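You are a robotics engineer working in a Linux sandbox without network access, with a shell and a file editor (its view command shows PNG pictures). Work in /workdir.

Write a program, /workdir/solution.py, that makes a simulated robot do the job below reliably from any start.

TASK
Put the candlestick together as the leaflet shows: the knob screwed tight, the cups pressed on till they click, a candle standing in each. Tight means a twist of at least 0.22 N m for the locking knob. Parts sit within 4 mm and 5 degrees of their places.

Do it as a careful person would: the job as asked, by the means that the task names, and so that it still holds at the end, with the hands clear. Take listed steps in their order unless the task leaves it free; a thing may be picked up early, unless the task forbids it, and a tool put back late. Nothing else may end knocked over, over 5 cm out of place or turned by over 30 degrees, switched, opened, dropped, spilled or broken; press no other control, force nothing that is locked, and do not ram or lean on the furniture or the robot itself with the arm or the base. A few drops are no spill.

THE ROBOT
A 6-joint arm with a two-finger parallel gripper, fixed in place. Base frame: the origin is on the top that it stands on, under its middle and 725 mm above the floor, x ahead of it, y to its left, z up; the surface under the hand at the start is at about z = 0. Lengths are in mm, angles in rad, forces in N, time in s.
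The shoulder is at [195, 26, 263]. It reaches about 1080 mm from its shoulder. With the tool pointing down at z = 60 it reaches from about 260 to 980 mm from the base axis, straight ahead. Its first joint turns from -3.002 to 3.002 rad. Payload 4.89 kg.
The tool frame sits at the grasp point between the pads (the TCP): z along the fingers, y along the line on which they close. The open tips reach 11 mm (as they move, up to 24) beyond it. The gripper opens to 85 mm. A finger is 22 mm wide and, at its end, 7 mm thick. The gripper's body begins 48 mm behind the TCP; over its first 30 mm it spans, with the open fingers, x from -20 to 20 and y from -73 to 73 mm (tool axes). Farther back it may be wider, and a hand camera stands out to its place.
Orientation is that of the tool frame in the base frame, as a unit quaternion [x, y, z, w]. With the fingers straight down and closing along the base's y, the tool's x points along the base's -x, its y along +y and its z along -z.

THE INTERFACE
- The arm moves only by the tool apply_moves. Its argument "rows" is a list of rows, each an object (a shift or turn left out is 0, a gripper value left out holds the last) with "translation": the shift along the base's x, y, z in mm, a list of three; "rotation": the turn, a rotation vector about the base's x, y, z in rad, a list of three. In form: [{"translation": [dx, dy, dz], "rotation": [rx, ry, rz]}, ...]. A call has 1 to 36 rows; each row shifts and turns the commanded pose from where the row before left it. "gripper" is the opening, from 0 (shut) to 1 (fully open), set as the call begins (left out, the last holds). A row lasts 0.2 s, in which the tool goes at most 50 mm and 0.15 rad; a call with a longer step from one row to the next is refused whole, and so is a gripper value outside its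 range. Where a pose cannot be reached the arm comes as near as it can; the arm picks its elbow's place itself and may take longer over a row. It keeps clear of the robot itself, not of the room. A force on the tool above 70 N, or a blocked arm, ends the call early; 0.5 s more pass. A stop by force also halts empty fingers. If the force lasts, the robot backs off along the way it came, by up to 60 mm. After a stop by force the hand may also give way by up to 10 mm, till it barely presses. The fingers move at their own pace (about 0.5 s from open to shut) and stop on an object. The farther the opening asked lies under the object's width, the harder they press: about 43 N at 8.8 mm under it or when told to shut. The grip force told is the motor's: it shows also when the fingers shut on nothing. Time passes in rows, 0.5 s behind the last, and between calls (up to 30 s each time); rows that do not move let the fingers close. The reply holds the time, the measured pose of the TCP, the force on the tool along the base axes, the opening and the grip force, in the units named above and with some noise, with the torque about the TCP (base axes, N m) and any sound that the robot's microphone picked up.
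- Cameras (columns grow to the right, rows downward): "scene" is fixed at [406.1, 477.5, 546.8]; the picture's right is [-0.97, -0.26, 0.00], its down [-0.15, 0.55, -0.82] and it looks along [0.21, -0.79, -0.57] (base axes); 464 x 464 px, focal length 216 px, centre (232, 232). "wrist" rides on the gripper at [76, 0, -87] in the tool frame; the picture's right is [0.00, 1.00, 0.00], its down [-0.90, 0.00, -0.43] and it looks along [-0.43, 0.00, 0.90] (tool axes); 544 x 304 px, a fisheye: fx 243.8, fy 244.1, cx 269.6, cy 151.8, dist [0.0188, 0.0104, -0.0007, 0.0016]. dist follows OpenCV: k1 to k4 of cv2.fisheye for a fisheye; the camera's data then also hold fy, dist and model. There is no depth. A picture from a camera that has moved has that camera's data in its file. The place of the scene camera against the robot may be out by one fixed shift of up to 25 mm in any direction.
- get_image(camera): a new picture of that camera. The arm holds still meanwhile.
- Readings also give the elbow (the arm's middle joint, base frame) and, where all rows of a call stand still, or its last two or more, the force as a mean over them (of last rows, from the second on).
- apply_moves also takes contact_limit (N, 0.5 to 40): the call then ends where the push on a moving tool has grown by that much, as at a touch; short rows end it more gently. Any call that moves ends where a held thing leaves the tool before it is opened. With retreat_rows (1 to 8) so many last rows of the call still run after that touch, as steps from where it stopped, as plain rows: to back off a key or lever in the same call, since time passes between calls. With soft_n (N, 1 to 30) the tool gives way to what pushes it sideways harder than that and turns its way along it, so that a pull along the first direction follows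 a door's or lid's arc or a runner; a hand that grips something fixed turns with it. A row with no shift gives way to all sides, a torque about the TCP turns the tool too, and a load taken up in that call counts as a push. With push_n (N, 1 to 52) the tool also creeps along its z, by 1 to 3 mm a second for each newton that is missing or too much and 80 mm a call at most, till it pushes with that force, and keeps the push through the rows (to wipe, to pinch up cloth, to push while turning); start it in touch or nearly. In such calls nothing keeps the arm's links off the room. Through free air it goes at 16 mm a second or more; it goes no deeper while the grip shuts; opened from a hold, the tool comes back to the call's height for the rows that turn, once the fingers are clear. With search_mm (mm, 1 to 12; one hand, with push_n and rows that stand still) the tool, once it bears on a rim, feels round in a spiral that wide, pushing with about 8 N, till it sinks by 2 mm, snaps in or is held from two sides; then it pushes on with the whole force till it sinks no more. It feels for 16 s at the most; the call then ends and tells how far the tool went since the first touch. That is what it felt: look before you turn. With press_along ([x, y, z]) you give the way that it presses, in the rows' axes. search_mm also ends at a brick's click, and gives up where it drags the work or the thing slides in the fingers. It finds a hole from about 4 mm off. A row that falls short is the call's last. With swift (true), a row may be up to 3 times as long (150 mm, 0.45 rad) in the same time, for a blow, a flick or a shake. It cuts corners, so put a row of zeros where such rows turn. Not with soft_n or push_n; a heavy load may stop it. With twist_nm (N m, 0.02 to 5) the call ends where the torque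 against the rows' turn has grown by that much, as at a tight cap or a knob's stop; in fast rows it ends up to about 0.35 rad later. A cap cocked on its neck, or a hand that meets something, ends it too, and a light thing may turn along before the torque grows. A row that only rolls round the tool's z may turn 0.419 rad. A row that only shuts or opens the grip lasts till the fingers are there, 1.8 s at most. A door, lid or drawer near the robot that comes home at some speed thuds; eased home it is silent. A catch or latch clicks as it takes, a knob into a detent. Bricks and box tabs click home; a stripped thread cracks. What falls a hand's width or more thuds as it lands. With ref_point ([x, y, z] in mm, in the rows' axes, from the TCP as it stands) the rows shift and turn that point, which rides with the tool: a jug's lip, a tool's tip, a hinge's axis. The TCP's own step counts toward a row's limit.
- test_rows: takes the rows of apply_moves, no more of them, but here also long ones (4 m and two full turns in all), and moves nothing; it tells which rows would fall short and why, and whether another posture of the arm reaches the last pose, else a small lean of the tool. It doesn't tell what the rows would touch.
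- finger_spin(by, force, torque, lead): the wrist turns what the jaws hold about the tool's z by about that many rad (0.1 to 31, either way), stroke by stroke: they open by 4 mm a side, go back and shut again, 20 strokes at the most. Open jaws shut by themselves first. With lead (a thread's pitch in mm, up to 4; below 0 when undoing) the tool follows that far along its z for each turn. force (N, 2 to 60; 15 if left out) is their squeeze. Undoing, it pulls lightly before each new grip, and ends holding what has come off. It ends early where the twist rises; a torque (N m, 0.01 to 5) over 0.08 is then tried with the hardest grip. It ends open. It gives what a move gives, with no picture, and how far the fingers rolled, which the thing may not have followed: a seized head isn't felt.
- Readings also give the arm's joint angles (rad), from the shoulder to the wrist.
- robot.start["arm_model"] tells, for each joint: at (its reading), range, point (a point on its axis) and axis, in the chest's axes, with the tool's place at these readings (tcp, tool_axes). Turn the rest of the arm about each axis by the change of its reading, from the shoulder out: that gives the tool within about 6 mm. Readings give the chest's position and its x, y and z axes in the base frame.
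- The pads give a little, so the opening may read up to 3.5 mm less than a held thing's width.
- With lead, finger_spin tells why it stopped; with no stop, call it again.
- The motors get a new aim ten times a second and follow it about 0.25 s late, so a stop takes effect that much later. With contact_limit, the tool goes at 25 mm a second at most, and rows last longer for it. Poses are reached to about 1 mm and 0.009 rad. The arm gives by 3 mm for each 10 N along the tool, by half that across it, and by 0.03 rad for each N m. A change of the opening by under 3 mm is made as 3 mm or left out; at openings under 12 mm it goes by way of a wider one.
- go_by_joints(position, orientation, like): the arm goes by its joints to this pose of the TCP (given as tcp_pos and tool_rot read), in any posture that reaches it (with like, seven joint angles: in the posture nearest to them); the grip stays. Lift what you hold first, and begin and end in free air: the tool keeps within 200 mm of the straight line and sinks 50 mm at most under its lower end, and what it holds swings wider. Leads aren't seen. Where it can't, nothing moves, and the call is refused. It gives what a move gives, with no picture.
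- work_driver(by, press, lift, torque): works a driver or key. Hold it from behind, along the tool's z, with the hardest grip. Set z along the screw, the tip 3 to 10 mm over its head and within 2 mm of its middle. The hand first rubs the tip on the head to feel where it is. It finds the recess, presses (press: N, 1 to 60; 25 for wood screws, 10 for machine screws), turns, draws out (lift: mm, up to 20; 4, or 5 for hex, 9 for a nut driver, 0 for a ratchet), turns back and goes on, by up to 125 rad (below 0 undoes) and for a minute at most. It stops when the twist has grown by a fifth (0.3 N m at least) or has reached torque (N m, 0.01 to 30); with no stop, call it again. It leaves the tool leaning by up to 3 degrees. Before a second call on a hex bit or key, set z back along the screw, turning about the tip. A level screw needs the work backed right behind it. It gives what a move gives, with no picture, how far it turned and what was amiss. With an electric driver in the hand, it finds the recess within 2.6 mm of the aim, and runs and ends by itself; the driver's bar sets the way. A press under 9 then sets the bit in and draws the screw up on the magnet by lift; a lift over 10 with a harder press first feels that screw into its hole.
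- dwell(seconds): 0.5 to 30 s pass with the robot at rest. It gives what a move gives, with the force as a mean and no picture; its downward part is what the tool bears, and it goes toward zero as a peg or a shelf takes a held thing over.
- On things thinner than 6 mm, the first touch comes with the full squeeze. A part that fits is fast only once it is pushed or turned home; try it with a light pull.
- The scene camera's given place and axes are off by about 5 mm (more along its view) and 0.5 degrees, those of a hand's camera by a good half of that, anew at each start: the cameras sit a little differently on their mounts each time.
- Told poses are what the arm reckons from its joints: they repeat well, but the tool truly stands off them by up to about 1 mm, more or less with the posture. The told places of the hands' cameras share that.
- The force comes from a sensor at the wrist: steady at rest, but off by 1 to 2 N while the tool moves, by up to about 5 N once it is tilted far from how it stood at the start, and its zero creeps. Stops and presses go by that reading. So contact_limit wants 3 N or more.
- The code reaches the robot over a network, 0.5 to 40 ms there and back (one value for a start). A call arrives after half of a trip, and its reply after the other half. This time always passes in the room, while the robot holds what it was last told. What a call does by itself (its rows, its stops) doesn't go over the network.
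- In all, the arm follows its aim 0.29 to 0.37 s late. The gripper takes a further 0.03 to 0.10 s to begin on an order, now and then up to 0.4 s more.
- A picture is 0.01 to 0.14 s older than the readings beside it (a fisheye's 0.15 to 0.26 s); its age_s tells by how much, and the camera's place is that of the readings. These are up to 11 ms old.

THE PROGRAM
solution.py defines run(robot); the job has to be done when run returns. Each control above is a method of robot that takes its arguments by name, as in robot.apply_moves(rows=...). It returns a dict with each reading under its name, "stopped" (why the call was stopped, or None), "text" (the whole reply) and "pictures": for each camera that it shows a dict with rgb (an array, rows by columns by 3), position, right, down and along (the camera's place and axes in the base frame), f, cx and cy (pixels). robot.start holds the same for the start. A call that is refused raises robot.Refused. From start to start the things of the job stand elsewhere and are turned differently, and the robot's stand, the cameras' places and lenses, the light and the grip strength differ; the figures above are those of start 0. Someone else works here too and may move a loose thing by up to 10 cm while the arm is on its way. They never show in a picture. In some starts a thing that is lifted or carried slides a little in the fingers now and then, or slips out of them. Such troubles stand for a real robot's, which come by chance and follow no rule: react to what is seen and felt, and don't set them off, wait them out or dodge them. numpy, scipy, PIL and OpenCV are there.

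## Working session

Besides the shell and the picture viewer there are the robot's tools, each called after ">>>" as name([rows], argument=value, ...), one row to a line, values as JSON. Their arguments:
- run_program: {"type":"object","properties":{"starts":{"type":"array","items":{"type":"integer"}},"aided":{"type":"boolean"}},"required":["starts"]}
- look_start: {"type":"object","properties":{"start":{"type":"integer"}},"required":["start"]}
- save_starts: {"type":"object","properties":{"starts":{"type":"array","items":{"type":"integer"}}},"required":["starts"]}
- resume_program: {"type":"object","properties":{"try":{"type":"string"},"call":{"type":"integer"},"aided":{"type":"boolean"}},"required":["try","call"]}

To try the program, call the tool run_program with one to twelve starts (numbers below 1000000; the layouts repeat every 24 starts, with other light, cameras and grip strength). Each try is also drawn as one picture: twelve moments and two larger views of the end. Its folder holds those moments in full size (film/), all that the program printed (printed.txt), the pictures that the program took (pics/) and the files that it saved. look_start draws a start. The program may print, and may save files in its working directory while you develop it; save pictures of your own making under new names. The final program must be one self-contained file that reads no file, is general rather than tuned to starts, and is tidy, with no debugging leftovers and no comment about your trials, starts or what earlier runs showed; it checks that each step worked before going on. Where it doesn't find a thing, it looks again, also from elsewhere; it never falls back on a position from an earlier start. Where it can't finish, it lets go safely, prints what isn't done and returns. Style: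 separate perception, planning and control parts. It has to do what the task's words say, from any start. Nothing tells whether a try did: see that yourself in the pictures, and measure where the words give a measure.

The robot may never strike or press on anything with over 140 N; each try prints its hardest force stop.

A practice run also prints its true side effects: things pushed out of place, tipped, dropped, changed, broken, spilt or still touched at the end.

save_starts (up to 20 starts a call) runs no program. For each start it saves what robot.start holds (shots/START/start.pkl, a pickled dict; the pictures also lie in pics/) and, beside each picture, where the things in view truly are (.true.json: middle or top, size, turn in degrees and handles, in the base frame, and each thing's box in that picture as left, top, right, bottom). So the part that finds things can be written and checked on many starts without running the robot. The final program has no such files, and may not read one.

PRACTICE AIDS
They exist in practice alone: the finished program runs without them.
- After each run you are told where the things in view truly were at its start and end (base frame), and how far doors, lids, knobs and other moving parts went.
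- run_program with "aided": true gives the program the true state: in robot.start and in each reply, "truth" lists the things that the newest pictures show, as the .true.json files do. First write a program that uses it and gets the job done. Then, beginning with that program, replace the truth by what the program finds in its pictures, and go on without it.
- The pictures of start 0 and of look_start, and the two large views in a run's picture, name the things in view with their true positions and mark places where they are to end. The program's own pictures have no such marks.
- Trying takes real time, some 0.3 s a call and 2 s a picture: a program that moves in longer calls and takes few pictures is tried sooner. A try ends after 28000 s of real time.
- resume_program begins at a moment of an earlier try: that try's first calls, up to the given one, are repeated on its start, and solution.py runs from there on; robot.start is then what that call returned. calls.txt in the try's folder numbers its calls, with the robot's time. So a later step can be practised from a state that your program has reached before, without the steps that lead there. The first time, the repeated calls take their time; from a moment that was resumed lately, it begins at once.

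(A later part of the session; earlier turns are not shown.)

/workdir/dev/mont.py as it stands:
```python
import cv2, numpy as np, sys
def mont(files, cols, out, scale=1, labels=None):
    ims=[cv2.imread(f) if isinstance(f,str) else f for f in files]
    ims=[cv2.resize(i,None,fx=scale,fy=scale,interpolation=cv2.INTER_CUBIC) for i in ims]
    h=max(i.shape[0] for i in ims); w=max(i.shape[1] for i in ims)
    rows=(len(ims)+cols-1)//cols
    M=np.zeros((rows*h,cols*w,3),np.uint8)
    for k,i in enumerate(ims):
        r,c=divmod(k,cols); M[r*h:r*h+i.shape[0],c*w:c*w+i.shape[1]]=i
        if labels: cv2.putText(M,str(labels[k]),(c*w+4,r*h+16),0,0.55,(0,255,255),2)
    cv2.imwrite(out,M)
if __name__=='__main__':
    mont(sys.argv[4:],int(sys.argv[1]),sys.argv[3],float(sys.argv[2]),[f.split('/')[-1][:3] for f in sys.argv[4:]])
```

View /workdir/view/sc0.png

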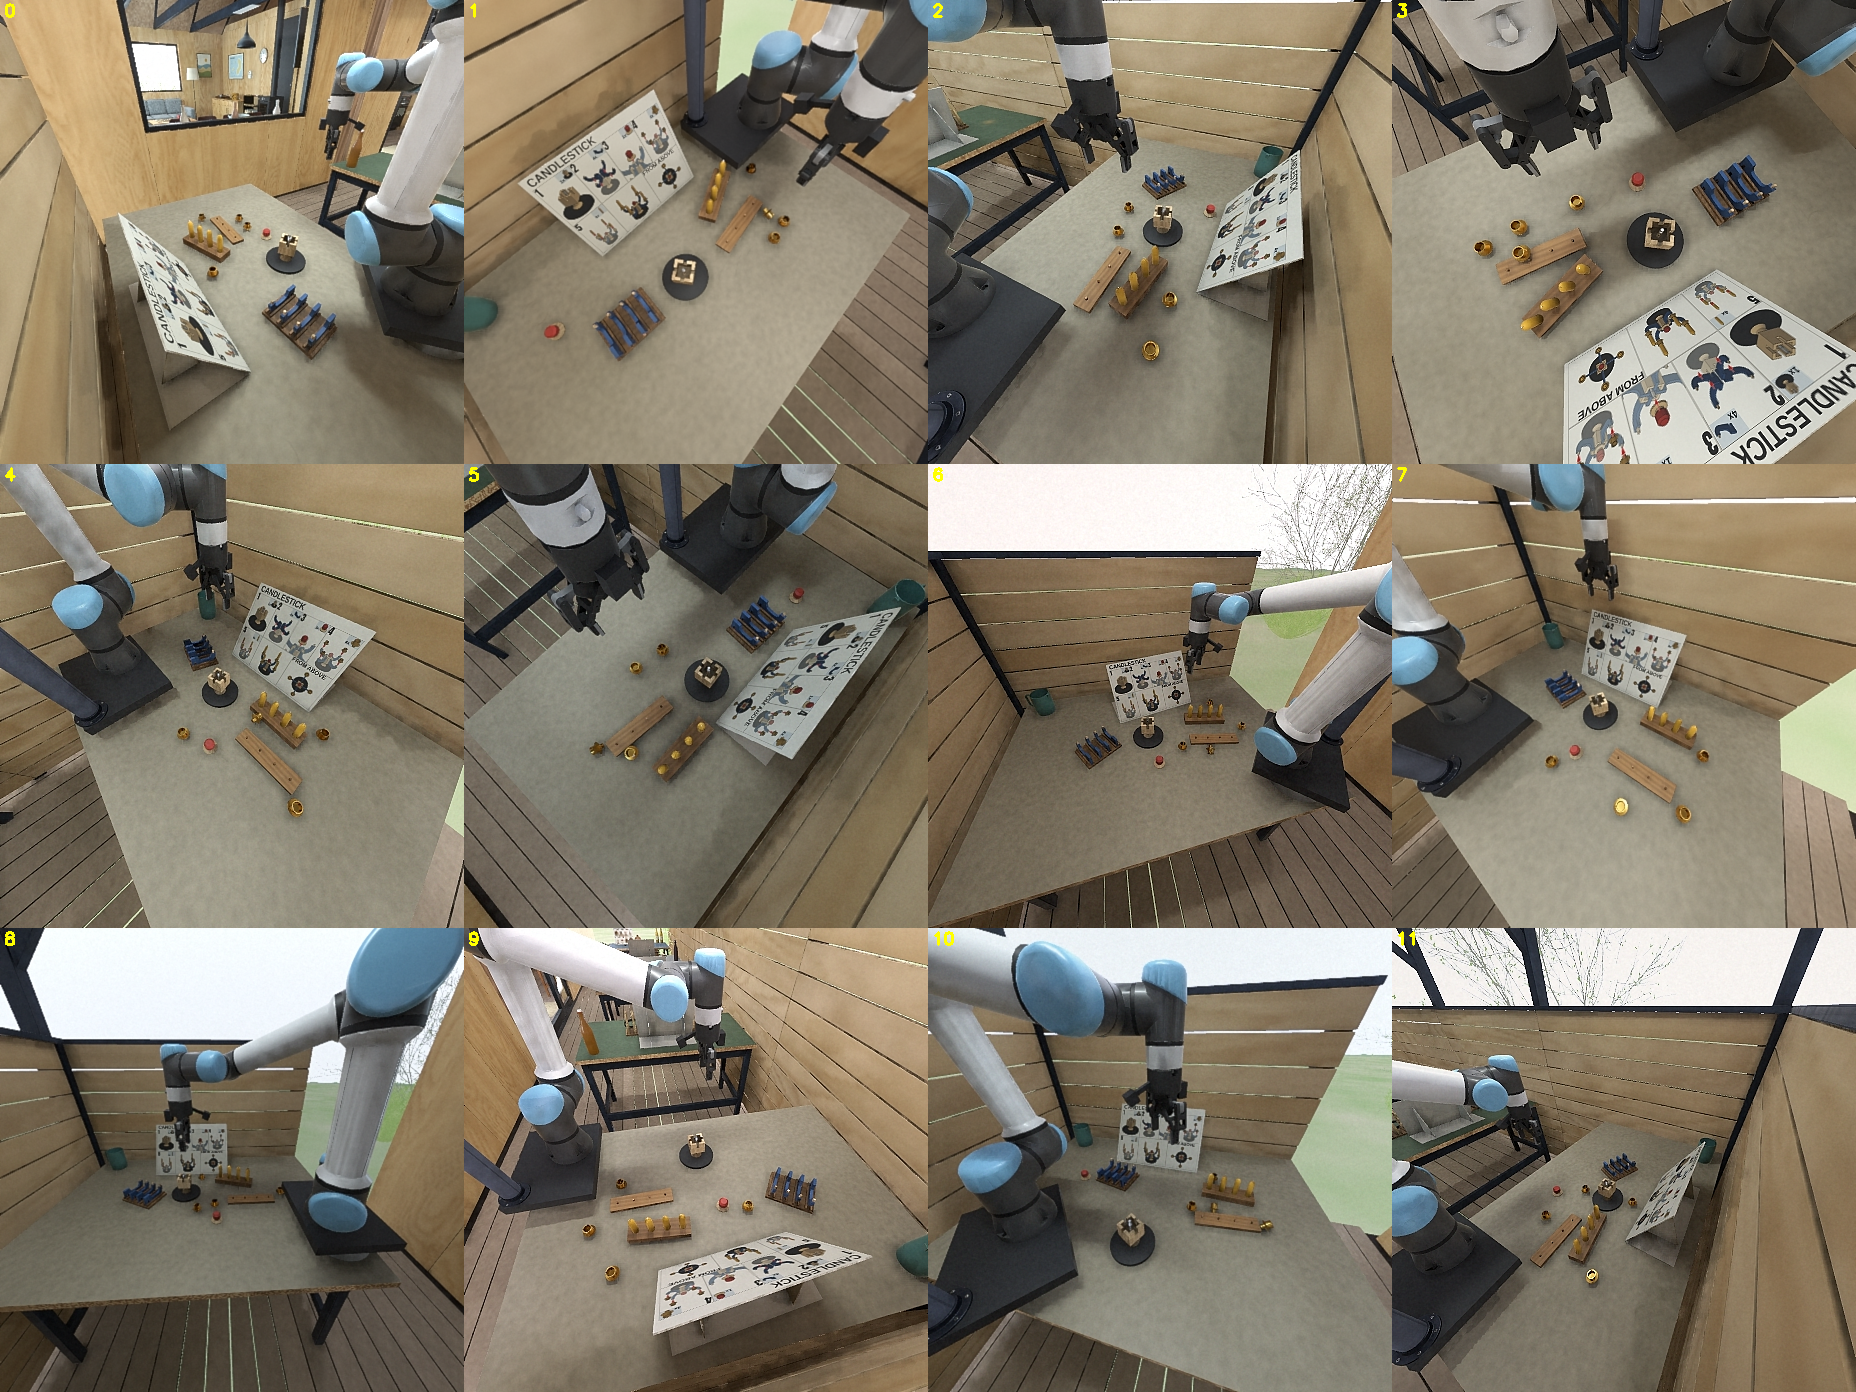

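View /workdir/view/sc12.png

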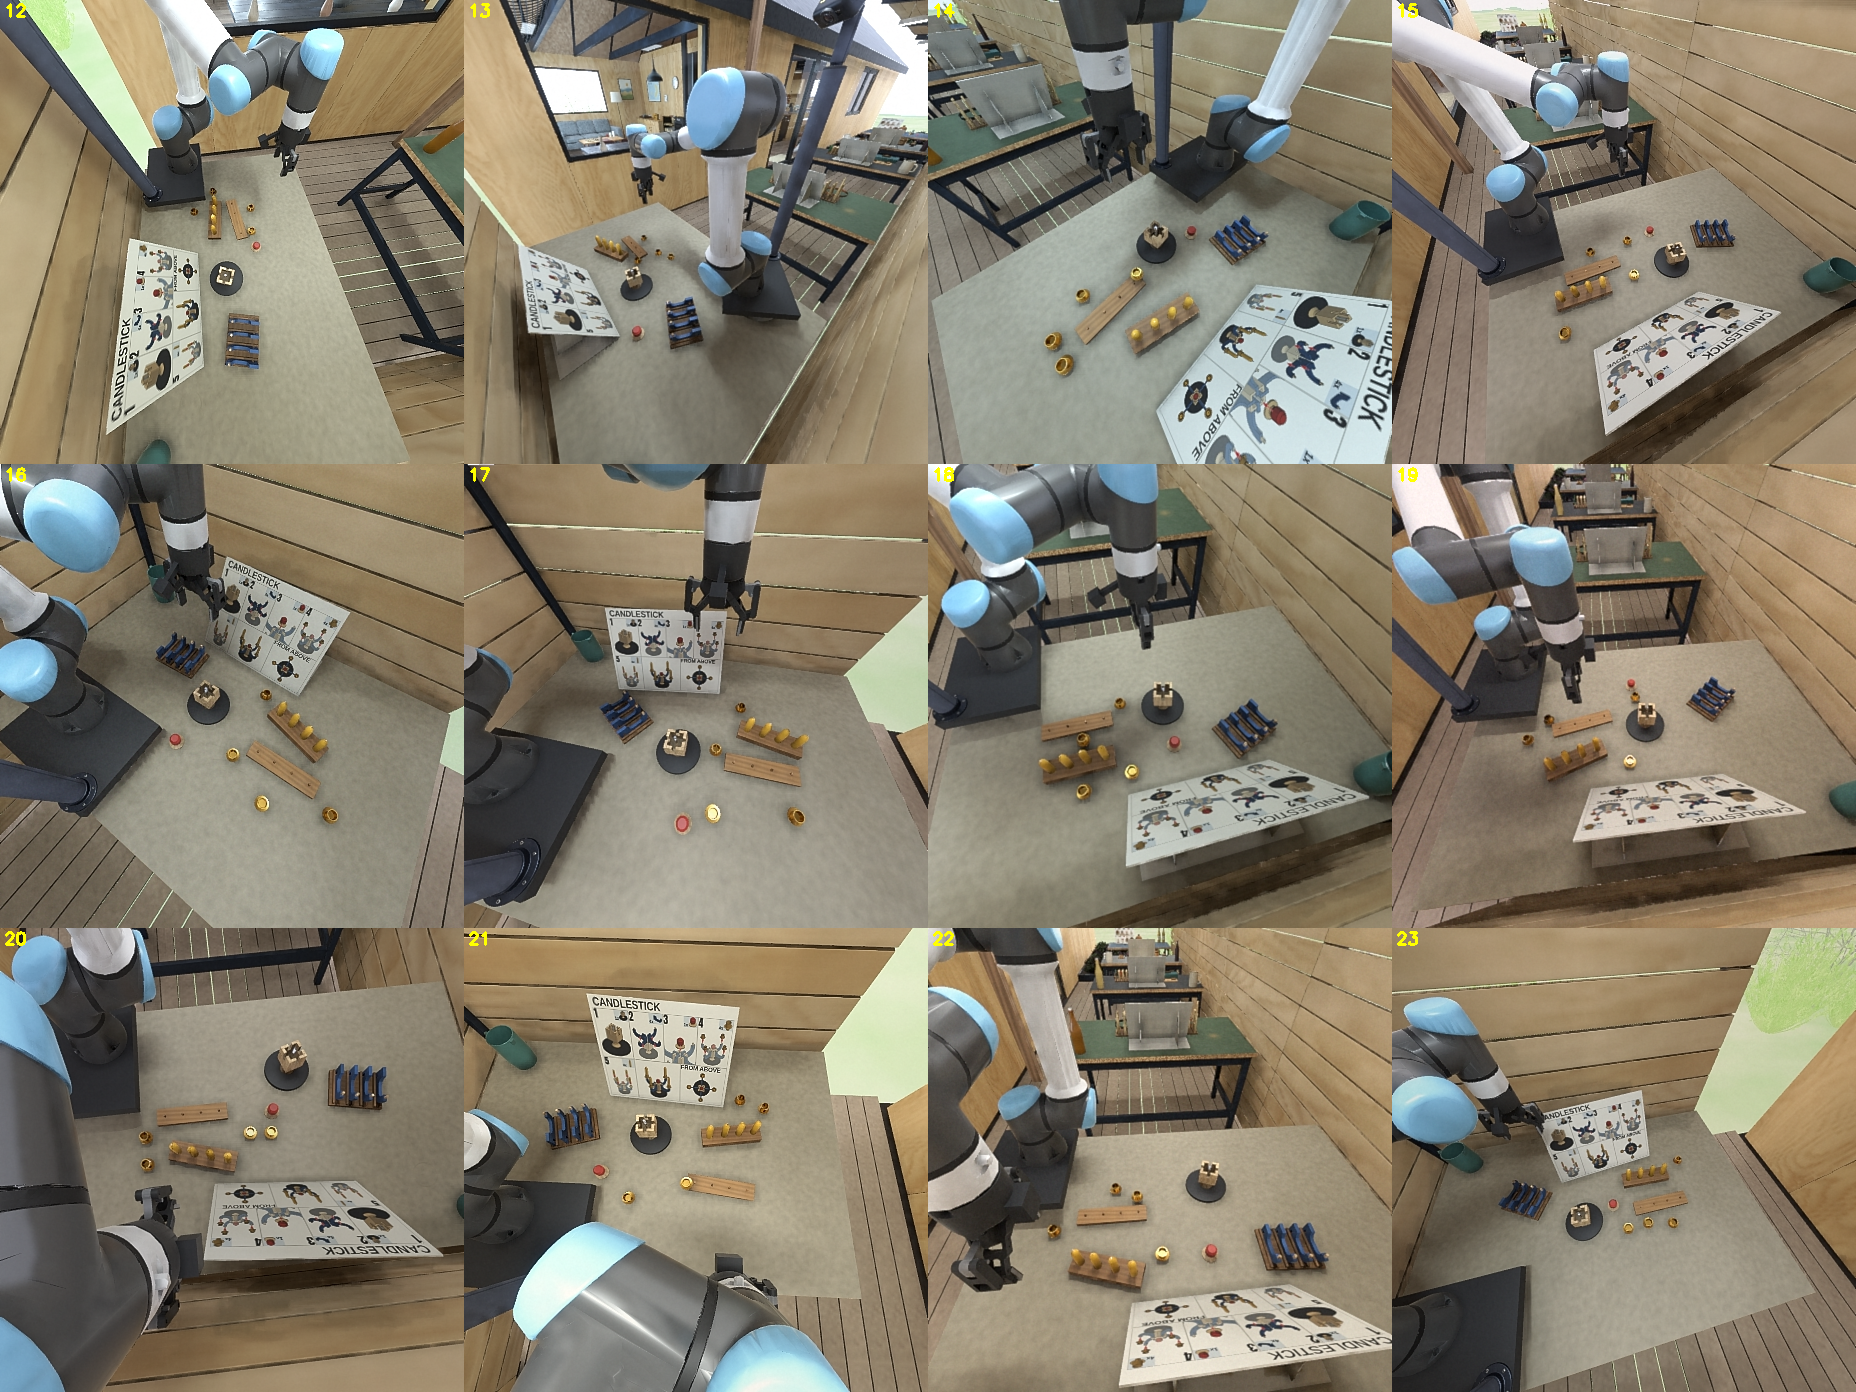

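```bash
cd /workdir; cat > dev/lib0.py <<'E'
import numpy as np, cv2, pickle, json
from scipy.spatial.transform import Rotation as Rot

CAM_POS=np.array([76.,0,-87.])
CAM_R=np.array([[0,1,0],[-0.9025,0,-0.4307],[-0.4307,0,0.9025]]).T  # columns right, down, along in tool frame
def down(yaw):
    # tool pointing down, camera looks toward heading yaw
    return Rot.from_euler('z',yaw).as_matrix()@np.diag([-1.,1,-1])
class Arm:
    def __init__(s,robot):
        s.r=robot; s.last=robot.start; s.sync(); s.n=0
    def sync(s):
        s.p=np.array(s.last['tcp_pos'],float); s.R=Rot.from_quat(s.last['tool_rot']).as_matrix()
    def rows(s,p,R,step=40,rstep=0.13,p0=None,R0=None):
        p0=s.p if p0 is None else p0; R0=s.R if R0 is None else R0
        d=np.array(p,float)-p0; rv=Rot.from_matrix(R@R0.T).as_rotvec()
        n=int(max(1,np.ceil(np.linalg.norm(d)/step),np.ceil(np.linalg.norm(rv)/rstep)))
        return [dict(translation=(d/n).tolist(),rotation=(rv/n).tolist()) for _ in range(n)]
    def go(s,p,R=None,step=40,rstep=0.13,**kw):
        R=s.R if R is None else R
        rows=s.rows(p,R,step,rstep)
        while rows:
            s.last=s.r.apply_moves(rows=rows[:36],**kw); rows=rows[36:]
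            if s.last['stopped']: print('STOP',s.last['stopped']); s.sync(); return s.last
        s.p=np.array(p,float); s.R=R
        e=np.array(s.last['tcp_pos'])-s.p
        if np.linalg.norm(e)>3: print('err',e, s.last['text']); s.sync()
        return s.last
    def look(s,target,yaw,elev,dist):
        # camera looks at target along heading yaw, pitch elev below horizon
        R=down(yaw)
        pitch=np.radians(90-25.5)-elev
        ax=Rot.from_euler('z',yaw).as_matrix()@np.array([0,1.,0])
        R=Rot.from_rotvec(-pitch*ax).as_matrix()@R
        al=R@CAM_R[:,2]
        return np.array(target)-al*dist-R@CAM_POS,R
    def pic(s,name,cam='wrist'):
        r=s.r.get_image(camera=cam)
        P=r['pictures'][cam]
        pickle.dump(dict(P,tcp=r.get('tcp_pos'),rot=r.get('tool_rot'),truth=r.get('truth'),grip=r.get('grip_width')),open(f'{name}.pkl','wb'))
        cv2.imwrite(f'{name}.png',P['rgb'][...,::-1])
        return r
E
cat dev/lib0.py > solution.py; cat >> solution.py <<'E'
def run(robot):
    a=Arm(robot)
    print(robot.start.get('truth'))
    L=np.array([616,-288,132.])
    yaw=np.radians(-3)
    a.go([300,-288,380],down(yaw))
    p,R=a.look(L,yaw,np.radians(30),300); r=a.go(p,R); print(r.keys(), r['text'], r['pictures'].keys()); r=a.pic('leaf0'); print(r.keys(), r['text'])
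    for k,(dy,dz) in enumerate([(130,50),(40,50),(-50,50),(-130,50),(120,-50),(0,-50),(-120,-50)]):
        p,R=a.look(L+[dz*0.45,dy,dz],yaw,np.radians(30),175); a.go(p,R); a.pic(f'leaf{k+1}')
    a.go([330,-255,330],down(0))
    F=np.array([312,-255,105.])
    for k,(y,e,d) in enumerate([(0,64.5,175),(0,90,160),(-0.8,50,170),(-1.57,35,170)]):
        p,R=a.look(F,y,np.radians(e),d); a.go(p,R); a.pic(f'foot{k}')
    a.go([330,-255,330],down(0))
    F=np.array([419,-120,40.])
    for k,(y,e,d) in enumerate([(0,64.5,190),(0.8,64,190),(1.57,64,170),(1.57,35,170)]):
        p,R=a.look(F,y,np.radians(e),d); a.go(p,R); a.pic(f'arm{k}')
    a.go([330,-255,330],down(0))
    for nm,F in (('knob',[154,-250,20.]),('cup',[214,-419,18.]),('candle',[407,-472,54.])):
      for k,(y,e,d) in enumerate([(-1.0,64.5,170),(-1.0,88,170),(-1.57,40,190)]):
        p,R=a.look(np.array(F),y,np.radians(e),d+(30 if nm=='candle' else 0)); 
        if k==0: a.go([p[0],p[1],300],R)
        a.go(p,R); a.pic(f'{nm}{k}')
      a.go([a.p[0],a.p[1],300],down(-1))
E
```

```text
(no output)
```

>>> run_program(starts=[16], aided=true)

```text
start 16: the program ran to its end; ended at 65 s after 60 calls; force stops 0; side effects: none; picture: runs/004_start16/film.png
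truly, at the start (base frame, mm): candlestick foot middle [312.0, -255.0, 57.0], turned -90.0 degrees; candlestick arm middle [413.0, 6.0, 40.0], turned 3.0 degrees; taper candle middle [407.0, -472.0, 54.0], turned -106.0 degrees; candlestick arm middle [415.0, -36.0, 40.0], turned 3.0 degrees; taper candle middle [394.0, -520.0, 54.0], turned -106.0 degrees; candlestick arm middle [417.0, -78.0, 40.0], turned 3.0 degrees; taper candle middle [380.0, -568.0, 54.0], turned -106.0 degrees; candlestick arm middle [419.0, -120.0, 40.0], turned 3.0 degrees; taper candle middle [367.0, -616.0, 54.0], turned -106.0 degrees; candle cup middle [226.0, -722.0, 18.0], turned 171.0 degrees; candle cup middle [214.0, -419.0, 18.0], turned -96.0 degrees; candle cup middle [446.0, -400.0, 18.0], turned 3.0 degrees; candle cup middle [149.0, -557.0, 18.0], turned -159.0 degrees; locking knob middle [154.0, -250.0, 20.0], turned -155.0 degrees; leaflet middle [616.0, -288.0, 133.0], turned -93.0 degrees; arm holder middle [416.0, -57.0, 11.0], turned -87.0 degrees
truly, at the end (base frame, mm): candlestick foot middle [312.0, -255.0, 57.0], turned -90.0 degrees; candlestick arm middle [413.0, 6.0, 40.0], turned 3.0 degrees; taper candle middle [407.0, -472.0, 54.0], turned -106.0 degrees; candlestick arm middle [415.0, -36.0, 40.0], turned 3.0 degrees; taper candle middle [394.0, -520.0, 54.0], turned -106.0 degrees; candlestick arm middle [417.0, -78.0, 40.0], turned 3.0 degrees; taper candle middle [380.0, -568.0, 54.0], turned -106.0 degrees; candlestick arm middle [419.0, -120.0, 40.0], turned 3.0 degrees; taper candle middle [367.0, -616.0, 54.0], turned -106.0 degrees; candle cup middle [226.0, -722.0, 18.0], turned 171.0 degrees; candle cup middle [214.0, -419.0, 18.0],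 turned -96.0 degrees; candle cup middle [446.0, -400.0, 18.0], turned 3.0 degrees; candle cup middle [149.0, -557.0, 18.0], turned -159.0 degrees; locking knob middle [154.0, -250.0, 20.0], turned -155.0 degrees; candle holder middle [387.0, -544.0, 14.0], turned -106.0 degrees; leaflet middle [616.0, -288.0, 133.0], turned -93.0 degrees
ze': [109.0, 10.0, 56.0], 'yaw': 3.0, 'tilt': 0, 'foot_top_z': [12.0, 68.0]}, {'name': 'taper candle', 'centre': [367.0, -616.0, 54.0], 'size': [20.0, 20.0, 96.0], 'yaw': -106.0, 'tilt': 0, 'foot_top_z': [6.0, 102.0]}, {'name': 'candle cup', 'centre': [226.0, -722.0, 18.0], 'size': [40.0, 40.0, 35.0], 'yaw': 171.0, 'tilt': 0, 'foot_top_z': [0.0, 35.0]}, {'name': 'candle cup', 'centre': [214.0, -419.0, 18.0], 'size': [40.0, 40.0, 35.0], 'yaw': -96.0, 'tilt': 0, 'foot_top_z': [0.0, 35.0]}, {'name': 'candle cup', 'centre': [446.0, -400.0, 18.0], 'size': [40.0, 40.0, 35.0], 'yaw': 3.0, 'tilt': 0, 'foot_top_z': [0.0, 35.0]}, {'name': 'candle cup', 'centre': [149.0, -557.0, 18.0], 'size': [40.0, 40.0, 35.0], 'yaw': -159.0, 'tilt': 0, 'foot_top_z': [0.0, 35.0]}, {'name': 'locking knob', 'centre': [154.0, -250.0, 20.0], 'size': [46.0, 46.0, 39.0], 'yaw': -155.0, 'tilt': 0, 'foot_top_z': [0.0, 39.0]}, {'name': 'leaflet', 'centre': [616.0, -288.0, 133.0], 'size': [420.0, 193.0, 265.0], 'yaw': -93.0, 'tilt': 0, 'foot_top_z': [0.0, 265.0]}, {'name': 'arm holder', 'centre': [416.0, -57.0, 11.0], 'size': [165.0, 120.0, 22.0], 'yaw': -87.0, 'tilt': 0, 'foot_top_z': [0.0, 22.0]}]
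dict_keys(['stopped', 'text', 'time', 'tcp_pos', 'tool_rot', 'force', 'torque', 'grip_width', 'grip_force', 'joint angles', 'elbow', "joints allow a turn about the tool's z of", 'chest position', 'chest axes', 'truth', 'pictures']) time: 3.3
tcp_pos: [468.5, -280.4, 253.8]
tool_rot: [0.025, 0.955, -0.009, 0.294]
force: [0.3, 2.1, -0.1]
torque: [-0.23, 0.05, -0.11]
grip_width: 85.3
grip_force: 0.0
joint angles: [-1.14, -0.056, 0.0, 2.363, 2.616, 1.051, -1.005]
elbow: [56.9, 24.1, 686.8]
joints allow a turn about the tool's z of: [4.014, -1.92]
chest position: [0.3, 0.0, 263.2]
chest axes: [[1.0, 0.0, 0.0], [0.0, 1.0, 0.0], [0.0, 0.0, 1.0]] dict_keys([])
dict_keys(['stopped', 'text', 'taken', 'truth', 'pictures']) taken
err [  9.43212304 -33.93900298  -7.25007267] time: 44.4
tcp_pos: [163.4, -243.6, 87.2]
tool_rot: [0.592, 0.805, -0.018, -0.024]
force: [0.3, -0.8, 0.3]
torque: [0.11, 0.03, -0.01]
grip_width: 85.3
grip_force: 0.0
joint angles: [-1.639, -0.051, 0.0, 2.78, 2.733, 1.63, -0.37]
elbow: [68.1, 21.1, 687.0]
out of reach, approached as far as the arm can: row 5 (row 5: the arm would meet the robot's body; short by 9.0 mm and 0.122 rad)
joints allow a turn about the tool's z of: [0.524, -1.222]
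chest position: [0.3, 0.0, 263.2]
chest axes: [[1.0, 0.0, 0.0], [0.0, 1.0, 0.0], [0.0, 0.0, 1.0]]
```

```bash
cd /workdir; ls runs/004_start16 runs/004_start16/* | head -80; cat runs/004_start16/calls.txt | head -5; cd runs/004_start16; python3 ../../dev/mont.py 2 1.6 ../../view/a.png $(find . -name 'leaf*.png' | sort)
```

```text
runs/004_start16/arm0.pkl
runs/004_start16/arm0.png
runs/004_start16/arm1.pkl
runs/004_start16/arm1.png
runs/004_start16/arm2.pkl
runs/004_start16/arm2.png
runs/004_start16/arm3.pkl
runs/004_start16/arm3.png
runs/004_start16/calls.txt
runs/004_start16/candle0.pkl
runs/004_start16/candle0.png
runs/004_start16/candle1.pkl
runs/004_start16/candle1.png
runs/004_start16/candle2.pkl
runs/004_start16/candle2.png
runs/004_start16/cup0.pkl
runs/004_start16/cup0.png
runs/004_start16/cup1.pkl
runs/004_start16/cup1.png
runs/004_start16/cup2.pkl
runs/004_start16/cup2.png
runs/004_start16/film.png
runs/004_start16/foot0.pkl
runs/004_start16/foot0.png
runs/004_start16/foot1.pkl
runs/004_start16/foot1.png
runs/004_start16/foot2.pkl
runs/004_start16/foot2.png
runs/004_start16/foot3.pkl
runs/004_start16/foot3.png
runs/004_start16/knob0.pkl
runs/004_start16/knob0.png
runs/004_start16/knob1.pkl
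runs/004_start16/knob1.png
runs/004_start16/knob2.pkl
runs/004_start16/knob2.png
runs/004_start16/leaf0.pkl
runs/004_start16/leaf0.png
runs/004_start16/leaf1.pkl
runs/004_start16/leaf1.png
runs/004_start16/leaf2.pkl
runs/004_start16/leaf2.png
runs/004_start16/leaf3.pkl
runs/004_start16/leaf3.png
runs/004_start16/leaf4.pkl
runs/004_start16/leaf4.png
runs/004_start16/leaf5.pkl
runs/004_start16/leaf5.png
runs/004_start16/leaf6.pkl
runs/004_start16/leaf6.png
runs/004_start16/leaf7.pkl
runs/004_start16/leaf7.png
runs/004_start16/printed.txt
runs/004_start16/solution.py

runs/004_start16:
arm0.pkl
arm0.png
arm1.pkl
arm1.png
arm2.pkl
arm2.png
arm3.pkl
arm3.png
calls.txt
candle0.pkl
candle0.png
candle1.pkl
candle1.png
candle2.pkl
candle2.png
cup0.pkl
cup0.png
cup1.pkl
cup1.png
cup2.pkl
cup2.png
film
film.png
foot0.pkl
1 1.5 s apply_moves
2 3.3 s apply_moves
3 3.3 s get_image
4 5.0 s apply_moves
5 5.0 s get_image
```

View /workdir/view/a.png

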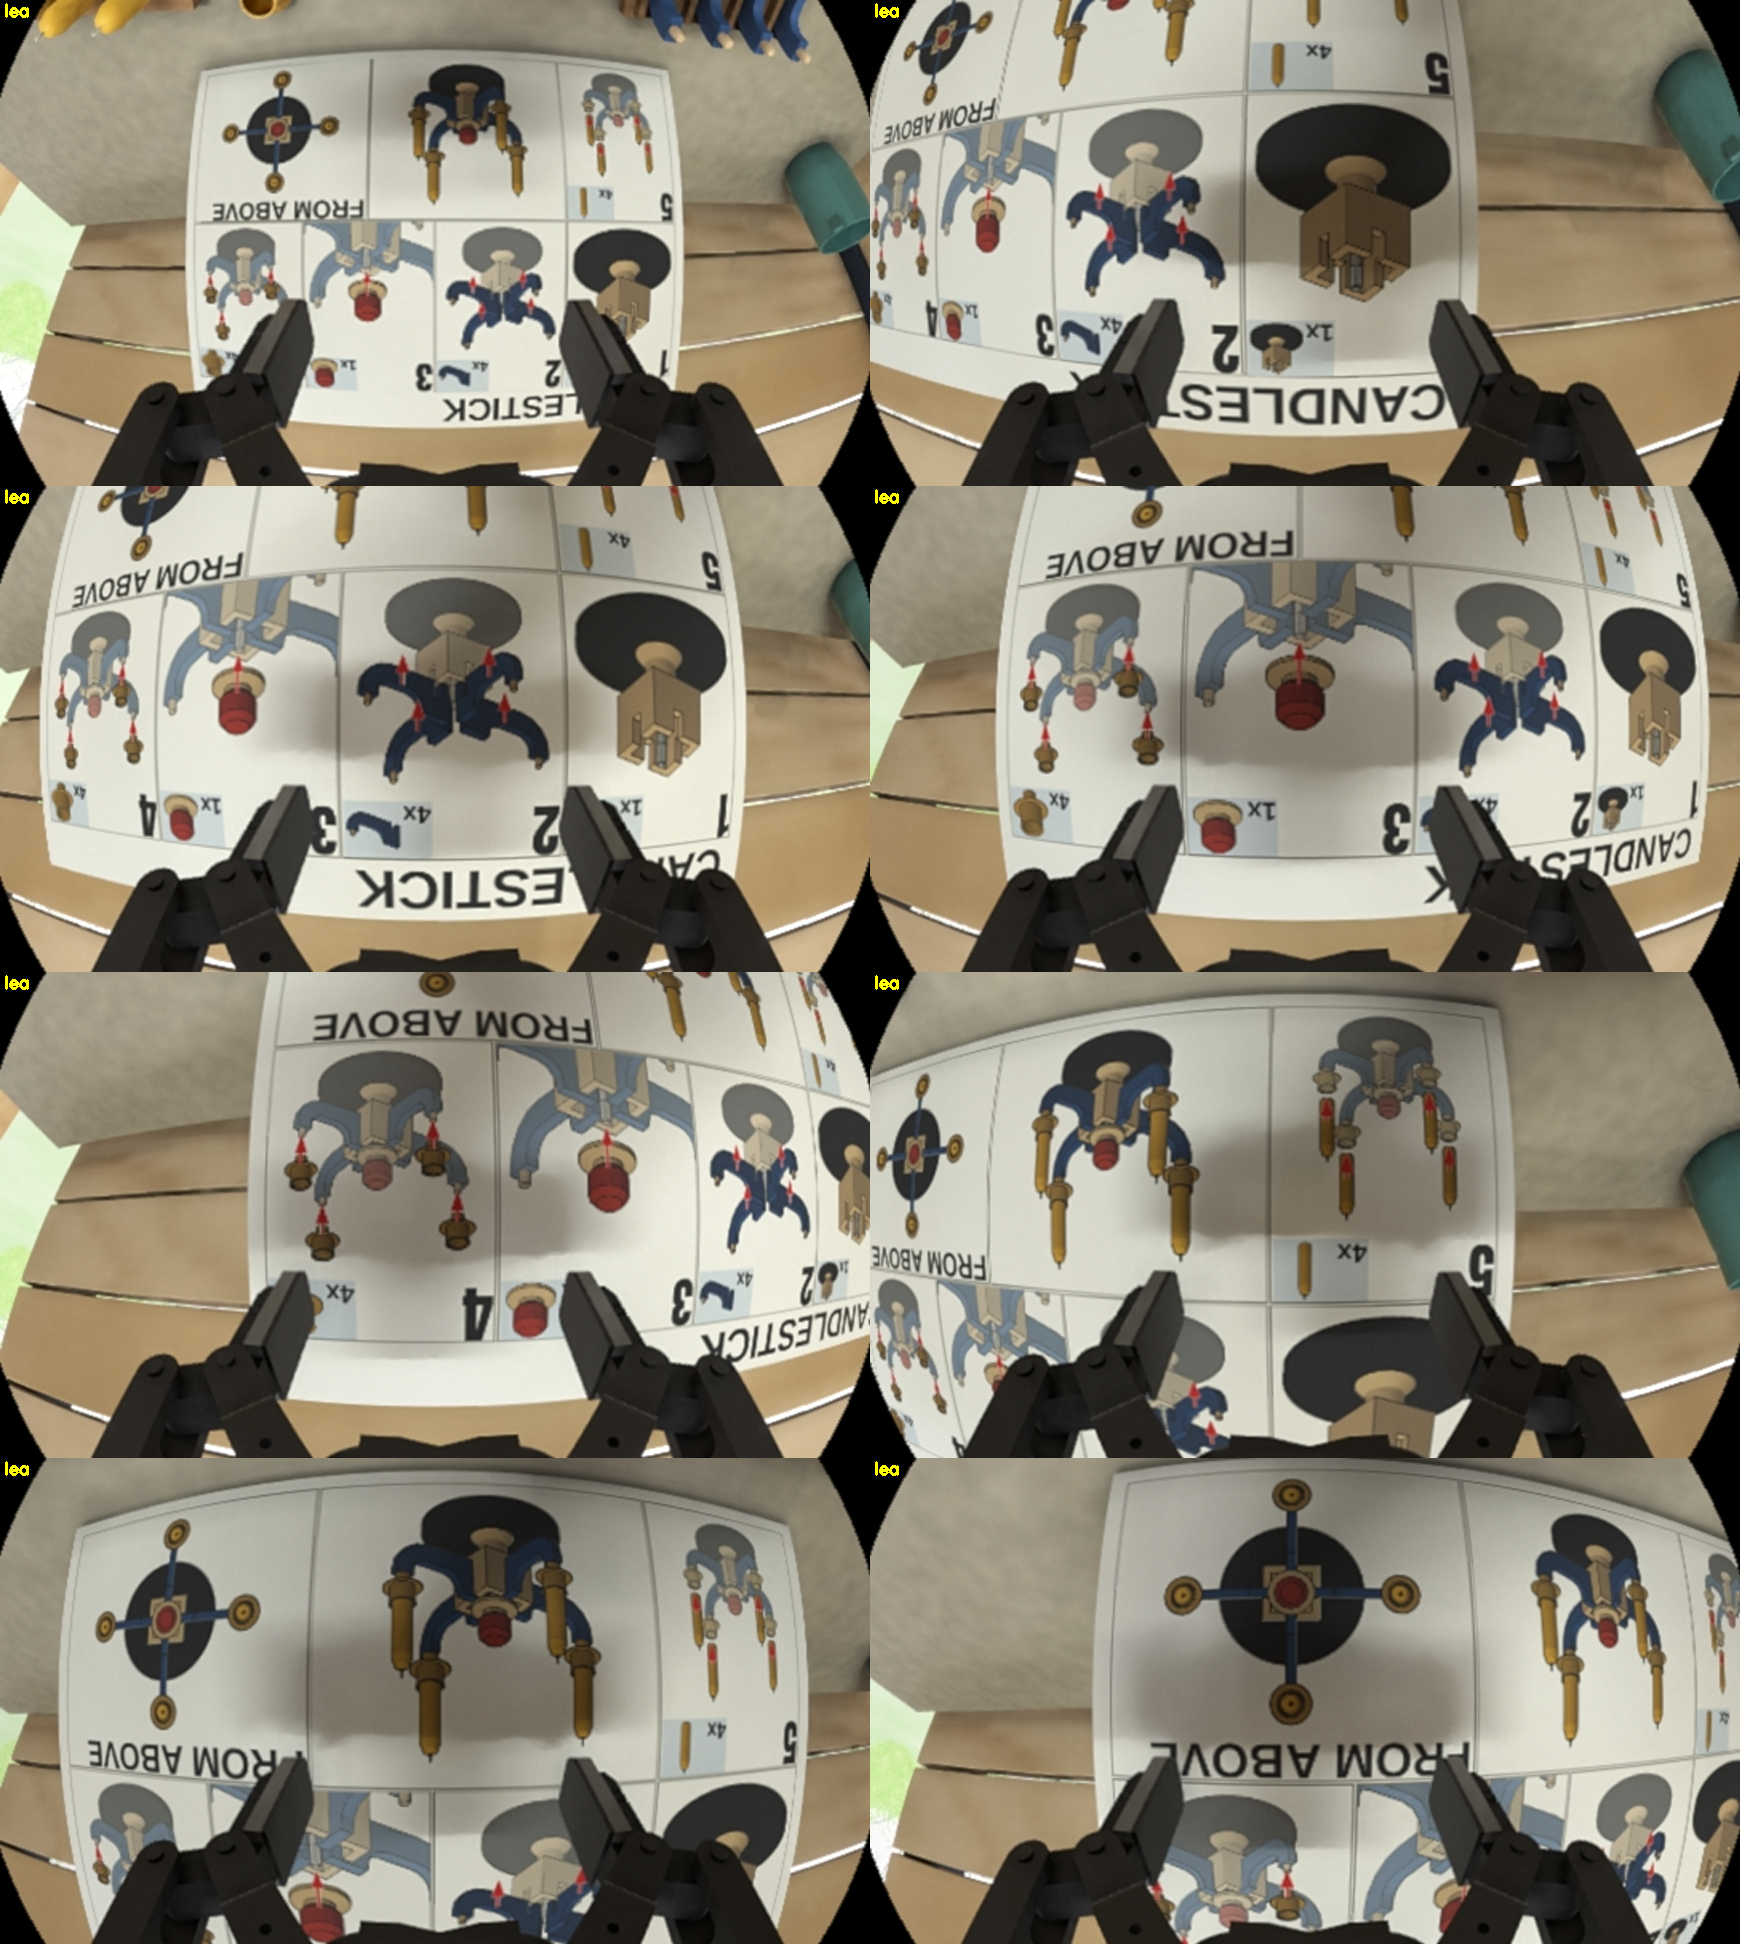

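```bash
cd /workdir; cat > dev/crop.py <<'E'
import sys,cv2,numpy as np
sys.path.insert(0,'/workdir/dev')
from mont import mont
# usage: crop.py out cols scale x0 y0 x1 y1 files...
out,cols,sc=sys.argv[1],int(sys.argv[2]),float(sys.argv[3]); x0,y0,x1,y1=map(int,sys.argv[4:8])
mont([np.ascontiguousarray(cv2.imread(f)[y0:y1,x0:x1][::-1,::-1]) for f in sys.argv[8:]],cols,out,sc,[f.split('/')[-1][:-4] for f in sys.argv[8:]])
E
cd runs/004_start16; python3 ../../dev/crop.py ../../view/a.png 2 3.5 170 40 370 240 foot?.png; python3 ../../dev/crop.py ../../view/b.png 2 2.8 120 40 420 260 arm?.png; python3 ../../dev/crop.py ../../view/c.png 3 3.6 200 80 340 220 knob?.png cup?.png candle?.png
```

```text
(no output)
```

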